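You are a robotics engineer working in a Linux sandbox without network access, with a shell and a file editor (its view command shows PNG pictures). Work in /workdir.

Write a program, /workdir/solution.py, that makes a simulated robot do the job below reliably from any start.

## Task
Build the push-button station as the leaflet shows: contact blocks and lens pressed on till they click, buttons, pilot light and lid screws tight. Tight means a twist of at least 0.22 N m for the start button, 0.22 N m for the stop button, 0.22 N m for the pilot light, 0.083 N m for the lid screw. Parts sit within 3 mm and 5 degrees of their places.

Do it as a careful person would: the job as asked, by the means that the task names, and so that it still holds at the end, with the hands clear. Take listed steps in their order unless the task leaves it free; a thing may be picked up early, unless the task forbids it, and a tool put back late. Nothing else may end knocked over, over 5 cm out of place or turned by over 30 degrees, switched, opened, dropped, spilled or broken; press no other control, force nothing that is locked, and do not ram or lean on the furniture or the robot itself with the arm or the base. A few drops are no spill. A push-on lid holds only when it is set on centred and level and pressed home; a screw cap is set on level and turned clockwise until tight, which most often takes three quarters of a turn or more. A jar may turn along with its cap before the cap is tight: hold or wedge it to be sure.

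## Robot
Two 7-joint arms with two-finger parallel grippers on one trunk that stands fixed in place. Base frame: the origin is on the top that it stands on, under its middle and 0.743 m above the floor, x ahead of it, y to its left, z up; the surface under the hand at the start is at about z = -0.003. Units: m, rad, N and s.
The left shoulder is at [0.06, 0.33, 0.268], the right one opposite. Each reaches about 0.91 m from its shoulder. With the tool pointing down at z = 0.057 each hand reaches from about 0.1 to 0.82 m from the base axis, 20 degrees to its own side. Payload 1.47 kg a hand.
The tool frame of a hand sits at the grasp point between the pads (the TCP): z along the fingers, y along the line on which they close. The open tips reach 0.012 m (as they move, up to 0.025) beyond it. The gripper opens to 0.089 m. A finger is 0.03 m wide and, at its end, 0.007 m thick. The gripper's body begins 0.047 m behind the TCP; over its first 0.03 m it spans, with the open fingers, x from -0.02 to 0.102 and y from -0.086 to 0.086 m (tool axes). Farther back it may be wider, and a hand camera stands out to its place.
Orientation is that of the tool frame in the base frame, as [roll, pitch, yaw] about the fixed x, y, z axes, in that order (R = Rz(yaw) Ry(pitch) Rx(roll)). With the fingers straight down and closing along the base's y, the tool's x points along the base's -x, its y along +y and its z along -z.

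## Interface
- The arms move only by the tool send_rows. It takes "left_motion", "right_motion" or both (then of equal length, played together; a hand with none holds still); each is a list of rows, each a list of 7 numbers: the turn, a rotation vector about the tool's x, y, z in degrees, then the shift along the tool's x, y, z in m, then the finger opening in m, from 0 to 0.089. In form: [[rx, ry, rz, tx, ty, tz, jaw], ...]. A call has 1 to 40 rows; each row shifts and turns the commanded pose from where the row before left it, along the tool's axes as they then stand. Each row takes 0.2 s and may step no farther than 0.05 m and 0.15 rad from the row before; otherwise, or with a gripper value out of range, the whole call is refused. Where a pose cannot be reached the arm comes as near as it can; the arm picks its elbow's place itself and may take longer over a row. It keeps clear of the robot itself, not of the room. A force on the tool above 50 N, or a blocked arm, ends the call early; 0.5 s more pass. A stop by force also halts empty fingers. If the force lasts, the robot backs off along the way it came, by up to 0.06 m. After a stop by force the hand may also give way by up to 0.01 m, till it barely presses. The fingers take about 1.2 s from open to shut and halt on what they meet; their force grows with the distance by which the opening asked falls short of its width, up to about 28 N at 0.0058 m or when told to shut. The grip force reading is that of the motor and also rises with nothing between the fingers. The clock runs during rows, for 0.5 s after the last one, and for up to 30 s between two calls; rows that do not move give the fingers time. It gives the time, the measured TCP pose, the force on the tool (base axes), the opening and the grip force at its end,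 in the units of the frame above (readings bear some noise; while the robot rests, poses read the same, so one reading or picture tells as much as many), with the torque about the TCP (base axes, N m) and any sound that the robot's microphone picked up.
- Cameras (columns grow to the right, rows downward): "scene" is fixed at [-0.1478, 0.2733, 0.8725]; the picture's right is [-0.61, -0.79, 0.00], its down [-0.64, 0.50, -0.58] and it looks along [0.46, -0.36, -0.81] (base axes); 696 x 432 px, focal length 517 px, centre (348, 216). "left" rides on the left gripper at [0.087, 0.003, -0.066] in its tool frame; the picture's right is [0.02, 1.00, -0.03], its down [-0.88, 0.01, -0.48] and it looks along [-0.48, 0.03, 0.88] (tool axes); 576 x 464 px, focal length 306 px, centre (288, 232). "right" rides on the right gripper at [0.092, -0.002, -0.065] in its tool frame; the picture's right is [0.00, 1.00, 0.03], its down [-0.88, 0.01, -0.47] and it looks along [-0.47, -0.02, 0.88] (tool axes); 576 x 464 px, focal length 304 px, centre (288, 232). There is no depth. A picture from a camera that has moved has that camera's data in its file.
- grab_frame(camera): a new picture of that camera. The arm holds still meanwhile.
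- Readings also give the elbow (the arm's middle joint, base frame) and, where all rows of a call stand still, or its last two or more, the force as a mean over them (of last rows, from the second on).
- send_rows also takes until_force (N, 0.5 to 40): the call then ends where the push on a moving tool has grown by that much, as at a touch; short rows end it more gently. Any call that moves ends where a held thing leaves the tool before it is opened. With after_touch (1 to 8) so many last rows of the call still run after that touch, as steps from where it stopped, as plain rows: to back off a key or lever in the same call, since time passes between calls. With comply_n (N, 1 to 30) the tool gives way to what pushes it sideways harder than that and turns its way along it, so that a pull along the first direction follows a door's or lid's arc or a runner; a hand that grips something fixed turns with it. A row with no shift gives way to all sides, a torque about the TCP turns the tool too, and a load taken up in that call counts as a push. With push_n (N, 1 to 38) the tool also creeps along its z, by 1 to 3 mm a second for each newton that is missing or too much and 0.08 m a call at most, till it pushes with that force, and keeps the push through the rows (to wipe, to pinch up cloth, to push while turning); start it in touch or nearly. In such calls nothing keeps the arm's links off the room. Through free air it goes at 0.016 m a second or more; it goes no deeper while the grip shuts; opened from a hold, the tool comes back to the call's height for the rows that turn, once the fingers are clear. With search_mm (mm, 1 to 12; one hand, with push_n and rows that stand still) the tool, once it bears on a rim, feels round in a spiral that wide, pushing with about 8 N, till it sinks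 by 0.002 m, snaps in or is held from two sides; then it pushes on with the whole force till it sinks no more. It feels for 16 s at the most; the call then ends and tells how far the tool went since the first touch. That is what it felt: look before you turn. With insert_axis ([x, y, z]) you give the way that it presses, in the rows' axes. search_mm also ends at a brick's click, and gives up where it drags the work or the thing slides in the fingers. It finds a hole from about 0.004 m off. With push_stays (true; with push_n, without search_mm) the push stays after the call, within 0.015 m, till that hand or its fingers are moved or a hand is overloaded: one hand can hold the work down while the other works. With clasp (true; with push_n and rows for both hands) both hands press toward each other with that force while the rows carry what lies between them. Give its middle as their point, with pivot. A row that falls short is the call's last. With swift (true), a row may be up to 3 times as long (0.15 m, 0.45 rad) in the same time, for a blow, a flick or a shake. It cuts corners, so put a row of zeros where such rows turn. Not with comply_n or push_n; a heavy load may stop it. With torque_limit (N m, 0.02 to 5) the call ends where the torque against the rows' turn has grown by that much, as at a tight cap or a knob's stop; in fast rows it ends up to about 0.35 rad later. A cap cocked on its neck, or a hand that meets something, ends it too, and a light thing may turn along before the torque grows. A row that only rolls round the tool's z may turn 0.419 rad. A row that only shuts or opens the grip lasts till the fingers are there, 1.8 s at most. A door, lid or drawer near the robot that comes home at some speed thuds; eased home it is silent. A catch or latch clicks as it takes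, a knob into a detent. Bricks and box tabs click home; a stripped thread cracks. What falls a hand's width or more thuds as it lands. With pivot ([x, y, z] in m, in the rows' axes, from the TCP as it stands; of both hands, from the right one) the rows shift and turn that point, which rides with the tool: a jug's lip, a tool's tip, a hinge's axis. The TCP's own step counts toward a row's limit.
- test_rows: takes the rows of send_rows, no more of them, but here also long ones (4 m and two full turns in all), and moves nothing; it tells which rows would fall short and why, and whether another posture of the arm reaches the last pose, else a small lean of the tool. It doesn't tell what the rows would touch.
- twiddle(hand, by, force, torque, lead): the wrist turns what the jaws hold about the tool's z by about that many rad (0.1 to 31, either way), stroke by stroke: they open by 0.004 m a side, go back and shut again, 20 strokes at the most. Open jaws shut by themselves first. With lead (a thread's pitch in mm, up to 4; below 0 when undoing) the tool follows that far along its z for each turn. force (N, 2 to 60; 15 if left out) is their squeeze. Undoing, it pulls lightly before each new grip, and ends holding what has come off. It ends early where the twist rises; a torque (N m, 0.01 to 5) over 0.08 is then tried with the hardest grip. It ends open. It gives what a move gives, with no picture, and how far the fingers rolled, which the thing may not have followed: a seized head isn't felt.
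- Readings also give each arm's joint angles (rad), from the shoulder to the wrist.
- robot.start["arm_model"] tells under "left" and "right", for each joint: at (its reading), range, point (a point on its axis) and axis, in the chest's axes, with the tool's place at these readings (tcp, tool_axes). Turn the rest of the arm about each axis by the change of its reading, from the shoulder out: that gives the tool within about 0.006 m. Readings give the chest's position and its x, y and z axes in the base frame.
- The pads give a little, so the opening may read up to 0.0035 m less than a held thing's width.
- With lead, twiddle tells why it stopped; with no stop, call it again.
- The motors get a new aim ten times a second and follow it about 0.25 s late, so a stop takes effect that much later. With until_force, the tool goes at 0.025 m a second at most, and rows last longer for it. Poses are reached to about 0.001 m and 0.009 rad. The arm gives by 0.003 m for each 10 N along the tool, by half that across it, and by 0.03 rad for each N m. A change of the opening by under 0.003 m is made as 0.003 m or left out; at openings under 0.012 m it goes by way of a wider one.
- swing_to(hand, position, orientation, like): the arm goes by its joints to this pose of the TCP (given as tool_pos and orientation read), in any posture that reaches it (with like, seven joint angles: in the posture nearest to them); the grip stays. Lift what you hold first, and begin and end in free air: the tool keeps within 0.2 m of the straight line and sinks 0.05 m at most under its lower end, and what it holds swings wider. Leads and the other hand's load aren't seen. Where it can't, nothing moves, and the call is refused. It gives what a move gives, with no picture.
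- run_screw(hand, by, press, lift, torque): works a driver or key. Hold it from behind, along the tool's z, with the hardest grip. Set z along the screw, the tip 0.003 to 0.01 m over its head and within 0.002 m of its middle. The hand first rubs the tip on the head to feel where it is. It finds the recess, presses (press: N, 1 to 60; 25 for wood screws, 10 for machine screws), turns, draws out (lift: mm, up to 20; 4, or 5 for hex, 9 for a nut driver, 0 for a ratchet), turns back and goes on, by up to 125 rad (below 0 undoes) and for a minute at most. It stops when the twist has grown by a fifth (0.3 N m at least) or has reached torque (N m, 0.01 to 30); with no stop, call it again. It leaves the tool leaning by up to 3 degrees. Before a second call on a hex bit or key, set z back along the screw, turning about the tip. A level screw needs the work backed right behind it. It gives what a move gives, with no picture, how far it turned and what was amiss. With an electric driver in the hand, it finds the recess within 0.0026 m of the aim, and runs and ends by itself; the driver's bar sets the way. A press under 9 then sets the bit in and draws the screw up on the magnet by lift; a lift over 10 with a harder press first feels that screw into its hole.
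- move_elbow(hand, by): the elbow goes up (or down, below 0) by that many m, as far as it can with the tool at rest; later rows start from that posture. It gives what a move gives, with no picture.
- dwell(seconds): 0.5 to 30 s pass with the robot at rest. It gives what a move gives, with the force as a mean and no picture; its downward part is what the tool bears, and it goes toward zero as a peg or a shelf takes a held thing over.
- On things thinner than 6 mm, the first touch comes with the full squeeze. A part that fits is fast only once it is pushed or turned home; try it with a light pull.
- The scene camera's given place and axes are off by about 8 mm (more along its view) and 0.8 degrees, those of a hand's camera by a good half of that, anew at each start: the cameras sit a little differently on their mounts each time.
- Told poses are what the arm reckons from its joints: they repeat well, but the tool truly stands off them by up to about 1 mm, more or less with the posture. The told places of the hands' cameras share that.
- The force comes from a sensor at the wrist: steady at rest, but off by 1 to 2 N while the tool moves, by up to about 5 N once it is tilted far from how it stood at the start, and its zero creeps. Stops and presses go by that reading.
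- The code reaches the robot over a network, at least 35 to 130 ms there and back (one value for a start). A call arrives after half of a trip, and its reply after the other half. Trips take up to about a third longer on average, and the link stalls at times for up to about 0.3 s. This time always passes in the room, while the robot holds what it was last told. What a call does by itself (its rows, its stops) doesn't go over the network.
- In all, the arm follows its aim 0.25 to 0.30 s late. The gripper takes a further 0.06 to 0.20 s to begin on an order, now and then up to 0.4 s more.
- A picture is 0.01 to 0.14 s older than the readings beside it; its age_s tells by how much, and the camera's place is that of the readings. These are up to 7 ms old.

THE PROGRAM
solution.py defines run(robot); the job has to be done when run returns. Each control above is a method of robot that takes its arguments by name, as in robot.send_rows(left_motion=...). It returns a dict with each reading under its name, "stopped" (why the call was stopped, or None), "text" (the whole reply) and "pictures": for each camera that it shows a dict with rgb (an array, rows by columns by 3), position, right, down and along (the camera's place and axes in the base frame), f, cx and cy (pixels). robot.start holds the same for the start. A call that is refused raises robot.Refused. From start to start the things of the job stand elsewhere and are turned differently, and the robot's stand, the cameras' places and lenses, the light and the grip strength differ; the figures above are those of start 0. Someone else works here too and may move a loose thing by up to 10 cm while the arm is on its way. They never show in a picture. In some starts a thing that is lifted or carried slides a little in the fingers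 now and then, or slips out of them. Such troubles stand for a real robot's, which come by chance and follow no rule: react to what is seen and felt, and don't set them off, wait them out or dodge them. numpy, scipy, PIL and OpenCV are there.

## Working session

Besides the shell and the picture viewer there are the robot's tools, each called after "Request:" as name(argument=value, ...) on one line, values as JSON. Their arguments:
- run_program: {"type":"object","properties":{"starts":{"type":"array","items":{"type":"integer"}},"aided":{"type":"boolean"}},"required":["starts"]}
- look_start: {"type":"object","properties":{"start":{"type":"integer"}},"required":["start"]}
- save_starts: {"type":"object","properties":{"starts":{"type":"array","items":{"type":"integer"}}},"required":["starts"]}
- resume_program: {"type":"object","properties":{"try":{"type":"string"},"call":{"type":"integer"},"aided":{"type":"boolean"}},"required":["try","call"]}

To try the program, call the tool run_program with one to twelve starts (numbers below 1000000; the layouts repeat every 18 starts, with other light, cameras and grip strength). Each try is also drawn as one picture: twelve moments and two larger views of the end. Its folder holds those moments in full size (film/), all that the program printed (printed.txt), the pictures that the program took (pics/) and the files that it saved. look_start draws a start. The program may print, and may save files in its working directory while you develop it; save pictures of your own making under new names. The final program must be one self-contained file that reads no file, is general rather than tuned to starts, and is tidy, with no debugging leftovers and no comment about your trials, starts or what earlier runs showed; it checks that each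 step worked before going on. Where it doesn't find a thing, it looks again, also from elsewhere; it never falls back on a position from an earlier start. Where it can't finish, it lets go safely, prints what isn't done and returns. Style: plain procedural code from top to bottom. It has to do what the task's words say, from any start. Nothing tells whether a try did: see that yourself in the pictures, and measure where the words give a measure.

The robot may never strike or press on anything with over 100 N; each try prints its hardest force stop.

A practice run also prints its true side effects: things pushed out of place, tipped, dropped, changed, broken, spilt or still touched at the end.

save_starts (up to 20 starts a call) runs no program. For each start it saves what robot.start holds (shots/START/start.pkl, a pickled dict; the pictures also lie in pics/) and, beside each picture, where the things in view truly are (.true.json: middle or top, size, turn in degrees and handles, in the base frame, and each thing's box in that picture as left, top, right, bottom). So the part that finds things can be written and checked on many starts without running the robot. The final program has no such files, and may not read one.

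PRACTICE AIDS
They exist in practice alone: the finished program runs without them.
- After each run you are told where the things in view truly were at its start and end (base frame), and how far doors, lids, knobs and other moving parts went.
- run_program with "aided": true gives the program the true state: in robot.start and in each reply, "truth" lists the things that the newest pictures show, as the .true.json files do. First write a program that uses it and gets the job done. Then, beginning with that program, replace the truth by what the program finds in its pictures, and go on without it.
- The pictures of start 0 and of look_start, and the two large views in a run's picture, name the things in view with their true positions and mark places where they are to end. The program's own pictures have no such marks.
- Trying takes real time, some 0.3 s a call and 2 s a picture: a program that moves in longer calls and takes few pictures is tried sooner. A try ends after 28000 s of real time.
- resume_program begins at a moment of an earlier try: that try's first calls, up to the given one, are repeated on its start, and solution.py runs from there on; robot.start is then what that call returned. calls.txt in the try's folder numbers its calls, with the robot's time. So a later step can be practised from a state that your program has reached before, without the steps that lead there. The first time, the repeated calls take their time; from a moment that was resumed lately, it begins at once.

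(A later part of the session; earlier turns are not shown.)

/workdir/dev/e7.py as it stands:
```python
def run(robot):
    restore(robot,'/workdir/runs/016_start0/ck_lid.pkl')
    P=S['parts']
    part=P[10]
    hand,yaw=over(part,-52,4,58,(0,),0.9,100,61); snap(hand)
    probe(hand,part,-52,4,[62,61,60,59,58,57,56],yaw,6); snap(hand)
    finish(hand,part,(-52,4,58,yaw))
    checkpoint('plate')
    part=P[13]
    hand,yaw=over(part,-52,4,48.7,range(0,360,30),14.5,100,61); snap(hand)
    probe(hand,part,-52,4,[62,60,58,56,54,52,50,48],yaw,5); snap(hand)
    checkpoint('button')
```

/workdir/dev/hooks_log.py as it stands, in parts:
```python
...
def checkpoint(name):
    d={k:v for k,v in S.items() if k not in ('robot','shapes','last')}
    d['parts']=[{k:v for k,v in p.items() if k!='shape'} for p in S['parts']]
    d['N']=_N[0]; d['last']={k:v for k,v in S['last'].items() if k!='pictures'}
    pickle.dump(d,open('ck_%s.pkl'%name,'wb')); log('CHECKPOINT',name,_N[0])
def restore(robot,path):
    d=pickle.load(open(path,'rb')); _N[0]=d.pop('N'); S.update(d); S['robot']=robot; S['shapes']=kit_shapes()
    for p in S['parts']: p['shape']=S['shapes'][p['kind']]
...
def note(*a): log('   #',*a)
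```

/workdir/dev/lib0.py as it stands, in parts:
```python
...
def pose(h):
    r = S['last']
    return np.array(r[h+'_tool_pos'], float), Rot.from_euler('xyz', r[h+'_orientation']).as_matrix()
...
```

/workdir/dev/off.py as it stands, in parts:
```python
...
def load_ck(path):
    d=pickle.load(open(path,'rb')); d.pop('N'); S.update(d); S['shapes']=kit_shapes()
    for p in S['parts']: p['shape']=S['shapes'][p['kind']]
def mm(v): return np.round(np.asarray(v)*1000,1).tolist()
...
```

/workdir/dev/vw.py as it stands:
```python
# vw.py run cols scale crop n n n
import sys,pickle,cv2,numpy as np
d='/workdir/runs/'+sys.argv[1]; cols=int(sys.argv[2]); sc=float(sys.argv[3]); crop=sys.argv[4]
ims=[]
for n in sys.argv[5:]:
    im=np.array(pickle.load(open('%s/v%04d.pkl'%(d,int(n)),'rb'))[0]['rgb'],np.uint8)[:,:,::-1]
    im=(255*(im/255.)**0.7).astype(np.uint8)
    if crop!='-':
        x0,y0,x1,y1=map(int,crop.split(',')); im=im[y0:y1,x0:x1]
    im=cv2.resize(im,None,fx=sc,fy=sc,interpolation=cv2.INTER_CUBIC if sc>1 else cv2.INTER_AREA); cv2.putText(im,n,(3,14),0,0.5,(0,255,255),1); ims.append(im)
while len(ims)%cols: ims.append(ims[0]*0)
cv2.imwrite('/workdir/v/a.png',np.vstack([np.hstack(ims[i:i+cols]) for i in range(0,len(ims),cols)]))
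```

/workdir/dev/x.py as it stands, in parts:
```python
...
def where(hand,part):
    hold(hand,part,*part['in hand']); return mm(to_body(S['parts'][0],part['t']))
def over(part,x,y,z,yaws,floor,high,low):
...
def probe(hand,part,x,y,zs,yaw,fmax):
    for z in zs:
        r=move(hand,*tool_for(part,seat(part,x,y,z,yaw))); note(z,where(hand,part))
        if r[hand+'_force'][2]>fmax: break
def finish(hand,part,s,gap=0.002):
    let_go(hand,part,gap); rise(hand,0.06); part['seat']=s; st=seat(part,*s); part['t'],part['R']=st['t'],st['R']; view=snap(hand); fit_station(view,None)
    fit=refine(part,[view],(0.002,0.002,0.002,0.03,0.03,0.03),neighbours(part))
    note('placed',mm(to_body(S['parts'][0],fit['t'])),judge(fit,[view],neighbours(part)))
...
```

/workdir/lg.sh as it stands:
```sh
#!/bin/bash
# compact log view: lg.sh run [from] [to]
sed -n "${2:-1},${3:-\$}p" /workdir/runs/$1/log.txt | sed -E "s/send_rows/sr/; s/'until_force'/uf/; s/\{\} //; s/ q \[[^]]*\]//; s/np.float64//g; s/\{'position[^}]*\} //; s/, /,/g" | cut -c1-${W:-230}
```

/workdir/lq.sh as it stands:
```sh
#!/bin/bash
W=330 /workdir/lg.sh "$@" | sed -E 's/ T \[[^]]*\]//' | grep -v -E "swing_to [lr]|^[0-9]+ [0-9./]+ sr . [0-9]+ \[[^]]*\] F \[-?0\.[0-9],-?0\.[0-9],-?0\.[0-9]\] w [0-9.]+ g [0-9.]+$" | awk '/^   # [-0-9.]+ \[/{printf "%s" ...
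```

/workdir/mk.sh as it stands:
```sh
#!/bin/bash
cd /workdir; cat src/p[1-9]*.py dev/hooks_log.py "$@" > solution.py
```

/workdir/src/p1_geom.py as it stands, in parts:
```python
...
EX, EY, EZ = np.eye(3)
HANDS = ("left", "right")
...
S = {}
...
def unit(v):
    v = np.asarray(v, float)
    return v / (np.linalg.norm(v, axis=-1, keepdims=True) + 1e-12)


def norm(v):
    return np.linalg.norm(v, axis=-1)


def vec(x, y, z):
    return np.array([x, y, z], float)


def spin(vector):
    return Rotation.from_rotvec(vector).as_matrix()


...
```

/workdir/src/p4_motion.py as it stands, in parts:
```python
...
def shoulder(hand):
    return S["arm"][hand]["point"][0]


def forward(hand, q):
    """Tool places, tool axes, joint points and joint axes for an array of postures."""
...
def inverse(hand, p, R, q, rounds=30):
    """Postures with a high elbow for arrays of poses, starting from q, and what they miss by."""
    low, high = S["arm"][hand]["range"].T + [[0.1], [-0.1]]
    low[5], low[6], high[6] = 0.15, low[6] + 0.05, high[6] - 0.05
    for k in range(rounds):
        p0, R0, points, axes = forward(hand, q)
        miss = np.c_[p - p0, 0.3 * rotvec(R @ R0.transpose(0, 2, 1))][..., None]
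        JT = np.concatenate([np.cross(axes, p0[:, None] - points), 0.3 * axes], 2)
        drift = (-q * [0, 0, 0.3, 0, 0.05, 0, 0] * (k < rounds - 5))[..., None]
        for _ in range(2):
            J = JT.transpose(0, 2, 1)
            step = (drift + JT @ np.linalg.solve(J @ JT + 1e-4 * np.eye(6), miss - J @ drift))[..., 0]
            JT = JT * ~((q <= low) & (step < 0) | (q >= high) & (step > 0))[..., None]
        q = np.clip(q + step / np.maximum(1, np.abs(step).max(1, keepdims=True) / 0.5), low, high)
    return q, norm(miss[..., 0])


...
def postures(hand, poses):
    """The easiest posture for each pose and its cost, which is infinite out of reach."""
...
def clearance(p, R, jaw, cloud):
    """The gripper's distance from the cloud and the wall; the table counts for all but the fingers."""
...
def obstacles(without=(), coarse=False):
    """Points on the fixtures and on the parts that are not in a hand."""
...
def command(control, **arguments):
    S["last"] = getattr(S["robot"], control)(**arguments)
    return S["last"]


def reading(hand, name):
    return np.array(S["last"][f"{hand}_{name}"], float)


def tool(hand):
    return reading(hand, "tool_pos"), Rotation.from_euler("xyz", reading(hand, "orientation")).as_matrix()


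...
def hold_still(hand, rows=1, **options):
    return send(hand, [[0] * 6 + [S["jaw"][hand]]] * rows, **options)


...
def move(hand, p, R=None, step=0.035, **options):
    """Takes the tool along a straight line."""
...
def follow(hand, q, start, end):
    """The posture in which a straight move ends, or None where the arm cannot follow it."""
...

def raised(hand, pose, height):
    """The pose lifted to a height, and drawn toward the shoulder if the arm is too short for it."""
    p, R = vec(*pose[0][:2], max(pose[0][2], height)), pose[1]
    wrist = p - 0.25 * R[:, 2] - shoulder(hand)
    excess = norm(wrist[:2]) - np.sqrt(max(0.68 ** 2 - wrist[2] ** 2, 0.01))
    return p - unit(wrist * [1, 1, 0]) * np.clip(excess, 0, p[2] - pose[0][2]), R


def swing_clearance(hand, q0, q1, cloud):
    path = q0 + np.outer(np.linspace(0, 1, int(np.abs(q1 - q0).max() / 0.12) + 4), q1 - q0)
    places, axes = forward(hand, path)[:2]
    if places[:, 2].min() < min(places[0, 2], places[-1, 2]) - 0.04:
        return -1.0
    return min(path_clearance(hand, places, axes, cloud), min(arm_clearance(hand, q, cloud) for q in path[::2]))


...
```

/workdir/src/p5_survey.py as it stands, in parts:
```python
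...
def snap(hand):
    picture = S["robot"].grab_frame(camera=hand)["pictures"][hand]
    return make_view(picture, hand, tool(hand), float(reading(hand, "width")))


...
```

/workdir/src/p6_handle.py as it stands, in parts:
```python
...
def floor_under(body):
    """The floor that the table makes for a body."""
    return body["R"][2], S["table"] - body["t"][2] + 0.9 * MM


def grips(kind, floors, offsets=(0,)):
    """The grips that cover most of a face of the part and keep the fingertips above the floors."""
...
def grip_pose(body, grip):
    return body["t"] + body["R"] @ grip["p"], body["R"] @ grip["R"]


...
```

Request:
resume_program(try="016_start0", call=140, aided=true)

```text
start 0: the program crashed; ended at 189 s after 1 calls; force stops 0; side effects: none; picture: runs/018_start0/film.png
truly, at the start (base frame, m): button box base middle [0.339, -0.104, 0.024], turned -98.0 degrees; cable grommet middle [0.334, 0.081, 0.006], turned -97.0 degrees; blanking grommet middle [0.457, -0.252, 0.006], turned -76.0 degrees; button box lid middle [0.373, 0.236, 0.015], turned -158.0 degrees; green legend plate middle [0.515, -0.371, -0.001], turned 177.0 degrees; red legend plate middle [0.384, -0.471, -0.001], turned -113.0 degrees; white legend plate middle [0.262, -0.249, -0.001], turned -119.0 degrees; green contact block middle [0.375, -0.3, 0.003], turned 163.0 degrees; green contact block middle [0.223, 0.121, 0.003], turned 79.0 degrees; red contact block middle [0.477, 0.1, 0.003], turned 89.0 degrees; red contact block middle [0.445, -0.141, 0.003], turned 160.0 degrees; white contact block middle [0.186, 0.012, 0.003], turned 127.0 degrees; blue contact block middle [0.429, -0.046, 0.003], turned -178.0 degrees; start button middle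 [0.209, -0.556, 0.013], turned -30.0 degrees; stop button middle [0.431, -0.365, 0.014], turned -80.0 degrees; pilot light middle [0.159, -0.406, 0.013], turned 155.0 degrees
truly, at the end (base frame, m): button box base middle [0.338, -0.105, 0.024], turned -98.0 degrees; cable grommet middle [0.343, -0.008, 0.012], turned -99.0 degrees; blanking grommet middle [0.315, -0.199, 0.012], turned 82.0 degrees; button box lid middle [0.337, -0.104, 0.039], turned -98.0 degrees; green legend plate middle [0.515, -0.371, -0.001], turned 177.0 degrees; red legend plate middle [0.384, -0.471, -0.001], turned -113.0 degrees; white legend plate middle [0.262, -0.249, -0.001], turned -119.0 degrees; green contact block middle [0.375, -0.3, 0.003], turned 163.0 degrees; green contact block middle [0.223, 0.121, 0.003], turned 79.0 degrees; red contact block middle [0.445, -0.141, 0.003], turned 160.0 degrees; white contact block middle [0.186, 0.012, 0.003], turned 127.0 degrees; blue contact block middle [0.429, -0.046, 0.003], turned -178.0 degrees; start button middle [0.209, -0.556, 0.013], turned -30.0 degrees; stop button middle [0.431, -0.365, 0.014], turned -80.0 degrees; pilot light middle [0.159, -0.406, 0.013], turned 155.0 degrees; amber lens middle [0.181, 0.155, 0.004], turned 25.0 degrees
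Traceback (most recent call last):
  File "solution.py", line 1471, in run
    hand,yaw=over(part,-52,4,58,(0,),0.9,100,61); snap(hand)
             ~~~~^^^^^^^^^^^^^^^^^^^^^^^^^^^^^^^
  File "solution.py", line 1448, in over
    hand,goal=bring(part,[seat(part,x,y,z,k) for k in yaws],(EZ,floor*MM*S['scale'])); yaw=goal['yaw']
              ~~~~~^^^^^^^^^^^^^^^^^^^^^^^^^^^^^^^^^^^^^^^^^^^^^^^^^^^^^^^^^^^^^^^^^^
  File "solution.py", line 1433, in bring
    assert pick(hand,part,grip) and reading(hand,'width')>grip['width']-0.004
           ^^^^^^^^^^^^^^^^^^^^^^^^^^^^^^^^^^^^^^^^^^^^^^^^^^^^^^^^^^^^^^^^^^
AssertionError
```

```bash
cd /workdir; cat runs/018_start0/log.txt | cut -c1-600; export OMP_NUM_THREADS=1 OPENBLAS_NUM_THREADS=1; python - <<'E'
exec(open('/workdir/dev/off.py').read()); exec(open('/workdir/src/p6_handle.py').read())
load_ck('runs/016_start0/ck_lid.pkl')
print(S['working'],[ (mm(tool(h)[0]),reading(h,'joint angles')) for h in HANDS])
E
```

```text
   # plan green plate 5.62 right True [-0.0, -7.0, 23.7] lean 0 [348.9, -54.0, 54.4] 0.0
141 188.8/2 swing_to l 0 {'position': [0.119, 0.665, 0.348]} [119.2, 665.0, 348.2] F [0.1, 0.0, 0.1] T [0.0, 0.01, 0.0] w 0.07 g 0.1 q [-1.4, -0.5, -0.0, 2.1, -0.0, 1.5, 0.0]
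left [([337.4, -103.2, 112.6], array([ 0.972,  0.291,  0.03 ,  2.019, -0.012,  0.836,  2.436])), ([120.4, -664.8, 347.8], array([-1.344, -0.464, -0.038,  2.14 , -0.014,  1.468,  0.021]))]
```

```bash
cd /workdir; export OMP_NUM_THREADS=1 OPENBLAS_NUM_THREADS=1; python - <<'E'
exec(open('/workdir/dev/off.py').read()); exec(open('/workdir/src/p6_handle.py').read())
load_ck('runs/016_start0/ck_lid.pkl')
part=S['parts'][10]; hand='right'
G=grips(part['kind'],[floor_under(part),(EZ,0.0009)])
p,R=grip_pose(part,G[7]); p=p+0.065*EZ
cloud=obstacles(coarse=True); q1=postures(hand,[(p,R)])[0][0]; print(q1.round(2))
for height in S["table"] + np.array([0.09, 0.12, 0.15, 0.19, 0.25, 0.32, 0.39]):
    over_start, over_goal = raised(hand, tool(hand), height), raised(hand, (p, R), height)
    q0 = reading(hand, "joint angles")
    qa, qb = follow(hand, q0, tool(hand), over_start), follow(hand, q1, (p, R), over_goal)
    print(height,qb if qb is None else (qb.round(2),swing_clearance(hand,qa,qb,cloud)))
    path = q0 + np.outer(np.linspace(0, 1, 12), qb - q0); pl,ax=forward(hand,path)[:2]
    print([ (mm(a),round(clearance(a,b,0.089,cloud),3)) for a,b in zip(pl[6:],ax[6:])])
E
```

```text
[ 0.69  0.24 -0.78  2.27  0.26  0.71  2.9 ]
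0.08746946554850966 (array([ 0.69,  0.24, -0.79,  2.27,  0.26,  0.72,  2.9 ]), np.float64(-0.004))
[([406.6, -576.5, 196.0], np.float64(-0.004)), ([439.7, -538.7, 170.3], np.float64(-0.004)), ([466.4, -498.1, 145.9], np.float64(-0.004)), ([487.2, -456.2, 123.5], np.float64(0.017)), ([502.7, -414.0, 103.8], 0.036), ([513.9, -372.1, 87.5], 0.036)]
0.11746946554850966 (array([ 0.93,  0.22, -1.04,  2.25,  0.26,  0.8 ,  2.9 ]), np.float64(-0.004))
[([401.2, -573.1, 201.8], np.float64(-0.002)), ([433.8, -536.1, 178.6], np.float64(-0.004)), ([460.6, -496.6, 157.6], np.float64(-0.004)), ([482.3, -455.8, 139.8], np.float64(0.019)), ([499.8, -414.3, 126.2], 0.036), ([513.9, -372.1, 117.5], 0.036)]
0.14746946554850968 (array([ 1.18,  0.21, -1.3 ,  2.21,  0.26,  0.89,  2.9 ]), np.float64(-0.004))
[([396.0, -570.9, 205.2], np.float64(0.002)), ([428.0, -534.7, 184.4], np.float64(-0.004)), ([454.9, -496.3, 167.1], np.float64(-0.004)), ([477.7, -456.5, 154.5], np.float64(0.02)), ([497.2, -415.3, 147.6], 0.036), ([513.9, -372.1, 147.5], 0.036)]
0.18746946554850968 (array([ 1.44,  0.21, -1.59,  2.16,  0.25,  1.  ,  2.9 ]), np.float64(-0.004))
[([389.5, -570.3, 209.4], np.float64(0.007)), ([421.2, -535.5, 192.0], np.float64(-0.004)), ([448.7, -498.5, 179.9], np.float64(-0.004)), ([473.1, -459.5, 174.5], np.float64(0.021)), ([495.0, -417.8, 176.7], 0.036), ([513.9, -372.1, 187.5], 0.036)]
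0.24746946554850968 (array([ 1.55,  0.36, -1.79,  2.03,  0.38,  1.21,  2.8 ]), -1.0)
[([380.2, -571.9, 210.2], np.float64(0.012)), ([411.7, -540.1, 198.9], np.float64(-0.004)), ([440.8, -505.7, 195.7], np.float64(-0.004)), ([468.3, -467.5, 202.1], np.float64(0.021)), ([493.4, -423.5, 219.2], 0.036), ([513.9, -372.1, 247.5], 0.036)]
0.3174694655485097 (array([ 1.51,  0.45, -1.87,  1.85,  0.44,  1.44,  2.74]), -1.0)
[([371.1, -586.7, 233.1], np.float64(0.032)), ([405.2, -557.2, 229.0], np.float64(0.019)), ([438.0, -523.0, 234.3], np.float64(0.013)), ([468.8, -482.1, 250.5], 0.036), ([495.5, -432.2, 278.2], 0.036), ([513.9, -372.1, 317.5], 0.036)]
0.3874694655485097 (array([ 1.46,  0.38, -1.85,  1.63,  0.37,  1.62,  2.8 ]), -1.0)
[([369.4, -604.8, 283.5], 0.036), ([407.3, -575.0, 285.8], 0.036), ([443.1, -538.1, 296.7], 0.036), ([475.0, -492.6, 317.1], 0.036), ([500.0, -437.2, 347.4], 0.036), ([513.9, -372.1, 387.5], 0.036)]
```

```bash
cd /workdir; export OMP_NUM_THREADS=1 OPENBLAS_NUM_THREADS=1; python - <<'E'
s=open('src/p4_motion.py').read()
s=s.replace('''    low[5], low[6], high[6] = 0.15, low[6] + 0.05, high[6] - 0.05
''','''    low[5], low[6], high[6] = 0.15, low[6] - 0.04, high[6] + 0.04
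''')
old=s[s.index("def raised(hand, pose, height):"):s.index("def swing_clearance")]
new='''def raised(hand, pose, q, height):
    """The pose lifted to a height, rolled away from the wrist's stop and drawn in where the arm is too short."""
    p, R, arm = vec(*pose[0][:2], max(pose[0][2], height)), pose[1], S["arm"][hand]
    rise = p[2] - pose[0][2]
    roll = np.clip(np.clip(q[6], -2.7, 2.7) - q[6], -4 * rise, 4 * rise)
    wrist = p - 0.25 * R[:, 2] - shoulder(hand)
    excess = norm(wrist[:2]) - np.sqrt(max(0.68 ** 2 - wrist[2] ** 2, 0.01))
    return p - unit(wrist * [1, 1, 0]) * np.clip(excess, 0, rise), R @ spin(roll * arm["axis"][6] @ arm["R"])


'''
s=s.replace(old,new)
s=s.replace('''        over_start, over_goal = raised(hand, tool(hand), height), raised(hand, (p, R), height)
        q0 = reading(hand, "joint angles")
''','''        q0 = reading(hand, "joint angles")
        over_start, over_goal = raised(hand, tool(hand), q0, height), raised(hand, (p, R), q1, height)
''')
open('src/p4_motion.py','w').write(s)
E
python - <<'E'
exec(open('/workdir/dev/off.py').read()); exec(open('/workdir/src/p6_handle.py').read())
load_ck('runs/016_start0/ck_lid.pkl')
part=S['parts'][10]; hand='right'
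G=grips(part['kind'],[floor_under(part),(EZ,0.0009)])
p,R=grip_pose(part,G[7]); p=p+0.065*EZ
cloud=obstacles(coarse=True); q1=postures(hand,[(p,R)])[0][0]; print(q1.round(2))
for height in S["table"] + np.array([0.09, 0.12, 0.15, 0.19, 0.25, 0.32, 0.39]):
    q0 = reading(hand, "joint angles")
    over_start, over_goal = raised(hand, tool(hand), q0,height), raised(hand, (p, R), q1,height)
    qa, qb = follow(hand, q0, tool(hand), over_start), follow(hand, q1, (p, R), over_goal)
    print(height,qb if qb is None else (qb.round(2),swing_clearance(hand,qa,qb,cloud)))
E
./mk.sh dev/x.py dev/e7.py
```

```text
[ 0.39  0.2  -0.48  2.28  0.14  0.7   2.99]
0.08746946554850966 (array([ 0.38,  0.19, -0.47,  2.28,  0.13,  0.7 ,  2.99]), np.float64(-0.004))
0.11746946554850966 (array([ 0.21,  0.11, -0.3 ,  2.25,  0.05,  0.78,  2.94]), np.float64(-0.004))
0.14746946554850968 (array([ 0.09,  0.06, -0.18,  2.22,  0.01,  0.86,  2.84]), np.float64(-0.004))
0.18746946554850968 (array([ 0.1 , -0.  , -0.19,  2.16,  0.  ,  0.98,  2.8 ]), np.float64(0.013419275830486441))
0.24746946554850968 (array([ 0.03, -0.06, -0.12,  2.05, -0.01,  1.15,  2.81]), 0.036)
0.3174694655485097 (array([ 0.02, -0.08, -0.11,  1.87, -0.01,  1.35,  2.81]), 0.036)
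0.3874694655485097 (array([-0.01, -0.06, -0.08,  1.65, -0.  ,  1.55,  2.81]), 0.036)
```

Request:
resume_program(try="016_start0", call=140)

```text
start 0: the program crashed; ended at 208 s after 11 calls; force stops 0; side effects: none; picture: runs/019_start0/film.png
truly, at the start (base frame, m): button box base middle [0.339, -0.104, 0.024], turned -98.0 degrees; cable grommet middle [0.334, 0.081, 0.006], turned -97.0 degrees; blanking grommet middle [0.457, -0.252, 0.006], turned -76.0 degrees; button box lid middle [0.373, 0.236, 0.015], turned -158.0 degrees; green legend plate middle [0.515, -0.371, -0.001], turned 177.0 degrees; red legend plate middle [0.384, -0.471, -0.001], turned -113.0 degrees; white legend plate middle [0.262, -0.249, -0.001], turned -119.0 degrees; green contact block middle [0.375, -0.3, 0.003], turned 163.0 degrees; green contact block middle [0.223, 0.121, 0.003], turned 79.0 degrees; red contact block middle [0.477, 0.1, 0.003], turned 89.0 degrees; red contact block middle [0.445, -0.141, 0.003], turned 160.0 degrees; white contact block middle [0.186, 0.012, 0.003], turned 127.0 degrees; blue contact block middle [0.429, -0.046, 0.003], turned -178.0 degrees; start button middle [0.209, -0.556, 0.013], turned -30.0 degrees; stop button middle [0.431, -0.365, 0.014], turned -80.0 degrees; pilot light middle [0.159, -0.406, 0.013], turned 155.0 degrees
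truly, at the end (base frame, m): button box base middle [0.338, -0.105, 0.024], turned -98.0 degrees; cable grommet middle [0.343, -0.008, 0.012], turned -99.0 degrees; blanking grommet middle [0.315, -0.199, 0.012], turned 82.0 degrees; button box lid middle [0.337, -0.104, 0.039], turned -98.0 degrees; green legend plate middle [0.412, 0.06, -0.001], turned 39.0 degrees; red legend plate middle [0.384, -0.471, -0.001], turned -113.0 degrees; white legend plate middle [0.262, -0.249, -0.001], turned -119.0 degrees; green contact block middle [0.375, -0.3, 0.003], turned 163.0 degrees; green contact block middle [0.223, 0.121, 0.003], turned 79.0 degrees; red contact block middle [0.477, 0.1, 0.003], turned 89.0 degrees; red contact block middle [0.445, -0.141, 0.003], turned 160.0 degrees; white contact block middle [0.186, 0.012, 0.003], turned 127.0 degrees; blue contact block middle [0.429, -0.046, 0.003], turned -178.0 degrees; stop button middle [0.431, -0.365, 0.014], turned -80.0 degrees; pilot light middle [0.159, -0.406, 0.013], turned 155.0 degrees; amber lens middle [0.181, 0.155, 0.004], turned 25.0 degrees
Traceback (most recent call last):
  File "solution.py", line 1473, in run
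    hand,yaw=over(part,-52,4,58,(0,),0.9,100,61); snap(hand)
             ~~~~^^^^^^^^^^^^^^^^^^^^^^^^^^^^^^^
  File "solution.py", line 1450, in over
    hand,goal=bring(part,[seat(part,x,y,z,k) for k in yaws],(EZ,floor*MM*S['scale'])); yaw=goal['yaw']
              ~~~~~^^^^^^^^^^^^^^^^^^^^^^^^^^^^^^^^^^^^^^^^^^^^^^^^^^^^^^^^^^^^^^^^^^
  File "solution.py", line 1437, in bring
    assert set_down(hand,part,goal)
           ~~~~~~~~^^^^^^^^^^^^^^^^
AssertionError
```

```bash
cd /workdir; ./lg.sh 019_start0; python dev/vw.py 019_start0 2 1 - $(grep snap runs/019_start0/log.txt | cut -d' ' -f1)
```

```text
   # plan green plate 3.46 right False [-0.0,-7.0,23.7] lean 0 [353.9,101.5,-2.5] 0.8
141 189.5/3 swing_to l 0 [119.1,664.6,348.2] F [0.2,0.1,-0.1] T [-0.02,0.03,0.0] w 0.07 g 0.1
142 194.2/6 swing_to r 0 [514.1,-371.7,247.0] F [0.2,0.4,0.1] T [-0.06,0.04,-0.01] w 0.0888 g 0.0
143 195.8/7 sr r 5 [513.9,-372.6,86.0] F [0.3,0.8,-0.4] T [-0.12,0.07,0.02] w 0.0888 g 0.0
144 197.2/8 sr r 1 [513.7,-372.4,85.9] F [0.2,0.5,0.0] T [-0.08,0.03,0.0] w 0.0588 g 0.0
145 snap right 9
   # settle green plate [0.0,0.7,-0.8] [ 0.   0.  -0.2] 0.789576579814656
146 198.0/9 sr r 1 [513.4,-371.8,65.6] F [0.4,0.7,-0.1] T [-0.11,0.07,0.0] w 0.0588 g 0.1
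147 200.6/11 sr r 5 {uf: 8} [514.0,-371.0,20.3] F [0.2,0.6,-0.1] T [-0.1,0.04,0.0] w 0.0588 g 0.0
148 202.5/13 sr r 1 [513.9,-371.2,20.3] F [0.3,0.7,0.2] T [-0.13,0.05,0.01] w 0.0467 g 27.8
149 203.7/15 sr r 3 [513.5,-371.1,70.8] F [0.2,0.4,-0.6] T [-0.06,0.04,0.0] w 0.0467 g 27.1
150 204.7/17 sr r 2 [513.3,-371.4,116.9] F [0.0,0.4,-0.1] T [-0.07,0.01,-0.01] w 0.0467 g 27.7
151 208.2/22 swing_to r 0 [410.9,45.4,116.1] F [-1.5,3.2,-0.4] T [-0.43,-0.11,0.01] w 0.0164 g 1.1 heard: thud stopped (right hand): the held thing left the tool; the commanded pose is now the measured one
```

View /workdir/v/a.png

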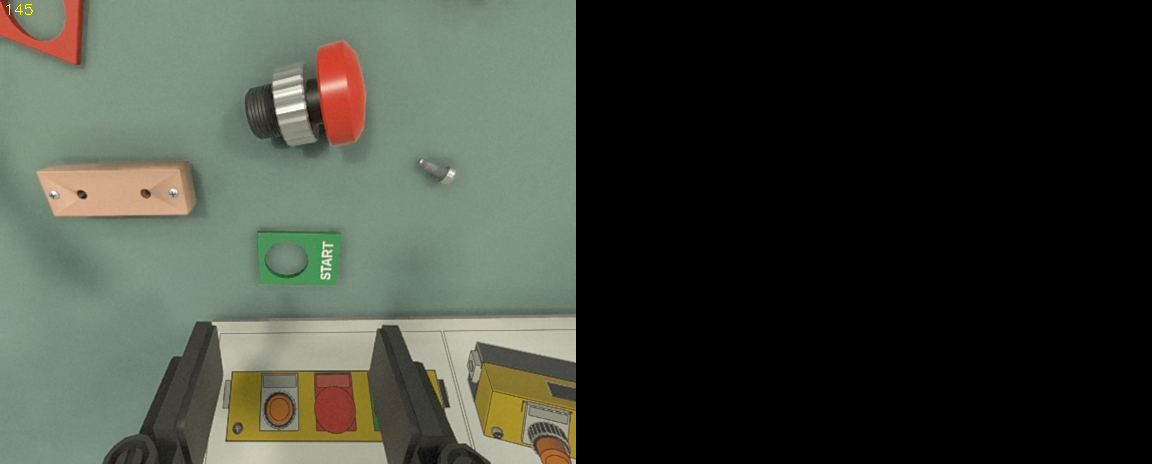

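```bash
cd /workdir; cat > dev/e8.py <<'E'
def run(robot):
    restore(robot,'/workdir/runs/016_start0/ck_lid.pkl'); S['last']=robot.start; S['aim']={}; S['jaw']['right']=0; S['working']='right'
    hand='right'
    snap(hand)
    for k in range(3):
        command('dwell',seconds=3); snap(hand)
    p,R=tool(hand)
    move(hand,p+vec(-0.1,0,0.02)); snap(hand)
    move(hand,p+vec(-0.1,0.15,0.02)); snap(hand)
    move(hand,p+vec(-0.1,0.3,0.02)); snap(hand)
    move(hand,p+vec(-0.1,0.0,0.02)); snap(hand)
E
./mk.sh dev/x.py dev/e8.py; cat runs/019_start0/calls.txt | tail -14 | cut -c1-200
```

```text
138 183.8 s send_rows
139 185.0 s send_rows
140 184.9 s grab_frame
141 189.5 s swing_to
142 194.2 s swing_to
143 195.8 s send_rows
144 197.2 s send_rows
145 197.2 s grab_frame
146 198.0 s send_rows
147 200.6 s send_rows
148 202.5 s send_rows
149 203.7 s send_rows
150 204.7 s send_rows
151 208.2 s swing_to
```

Request:
resume_program(try="019_start0", call=150)

```text
start 0: the program ran to its end; ended at 223 s after 15 calls; force stops 0; side effects: st plate green is still touched; picture: runs/020_start0/film.png
truly, at the start (base frame, m): button box base middle [0.339, -0.104, 0.024], turned -98.0 degrees; cable grommet middle [0.334, 0.081, 0.006], turned -97.0 degrees; blanking grommet middle [0.457, -0.252, 0.006], turned -76.0 degrees; button box lid middle [0.373, 0.236, 0.015], turned -158.0 degrees; green legend plate middle [0.515, -0.371, -0.001], turned 177.0 degrees; red legend plate middle [0.384, -0.471, -0.001], turned -113.0 degrees; white legend plate middle [0.262, -0.249, -0.001], turned -119.0 degrees; green contact block middle [0.375, -0.3, 0.003], turned 163.0 degrees; green contact block middle [0.223, 0.121, 0.003], turned 79.0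 degrees; red contact block middle [0.477, 0.1, 0.003], turned 89.0 degrees; red contact block middle [0.445, -0.141, 0.003], turned 160.0 degrees; white contact block middle [0.186, 0.012, 0.003], turned 127.0 degrees; blue contact block middle [0.429, -0.046, 0.003], turned -178.0 degrees; start button middle [0.209, -0.556, 0.013], turned -30.0 degrees; stop button middle [0.431, -0.365, 0.014], turned -80.0 degrees; pilot light middle [0.159, -0.406, 0.013], turned 155.0 degrees
truly, at the end (base frame, m): button box base middle [0.338, -0.105, 0.024], turned -98.0 degrees; cable grommet middle [0.343, -0.008, 0.012], turned -99.0 degrees; blanking grommet middle [0.315, -0.199, 0.012], turned 82.0 degrees; button box lid middle [0.337, -0.104, 0.039], turned -98.0 degrees; green legend plate middle [0.415, -0.372, 0.117], turned -173.0 degrees; red legend plate middle [0.384, -0.471, -0.001], turned -113.0 degrees; white legend plate middle [0.262, -0.249, -0.001], turned -119.0 degrees; green contact block middle [0.375, -0.3, 0.003], turned 163.0 degrees; red contact block middle [0.445, -0.141, 0.003], turned 160.0 degrees; white contact block middle [0.186, 0.012, 0.003], turned 127.0 degrees; blue contact block middle [0.429, -0.046, 0.003], turned -178.0 degrees; stop button middle [0.431, -0.365, 0.014], turned -80.0 degrees; pilot light middle [0.159, -0.406, 0.013], turned 155.0 degrees; lid screw middle [0.48, -0.07, 0.001], turned -171.0 degrees; lid screw middle [0.464, -0.302, 0.001], turned -61.0 degrees; red screwdriver middle [0.408, -0.561, 0.103], turned -112.0 degrees
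```

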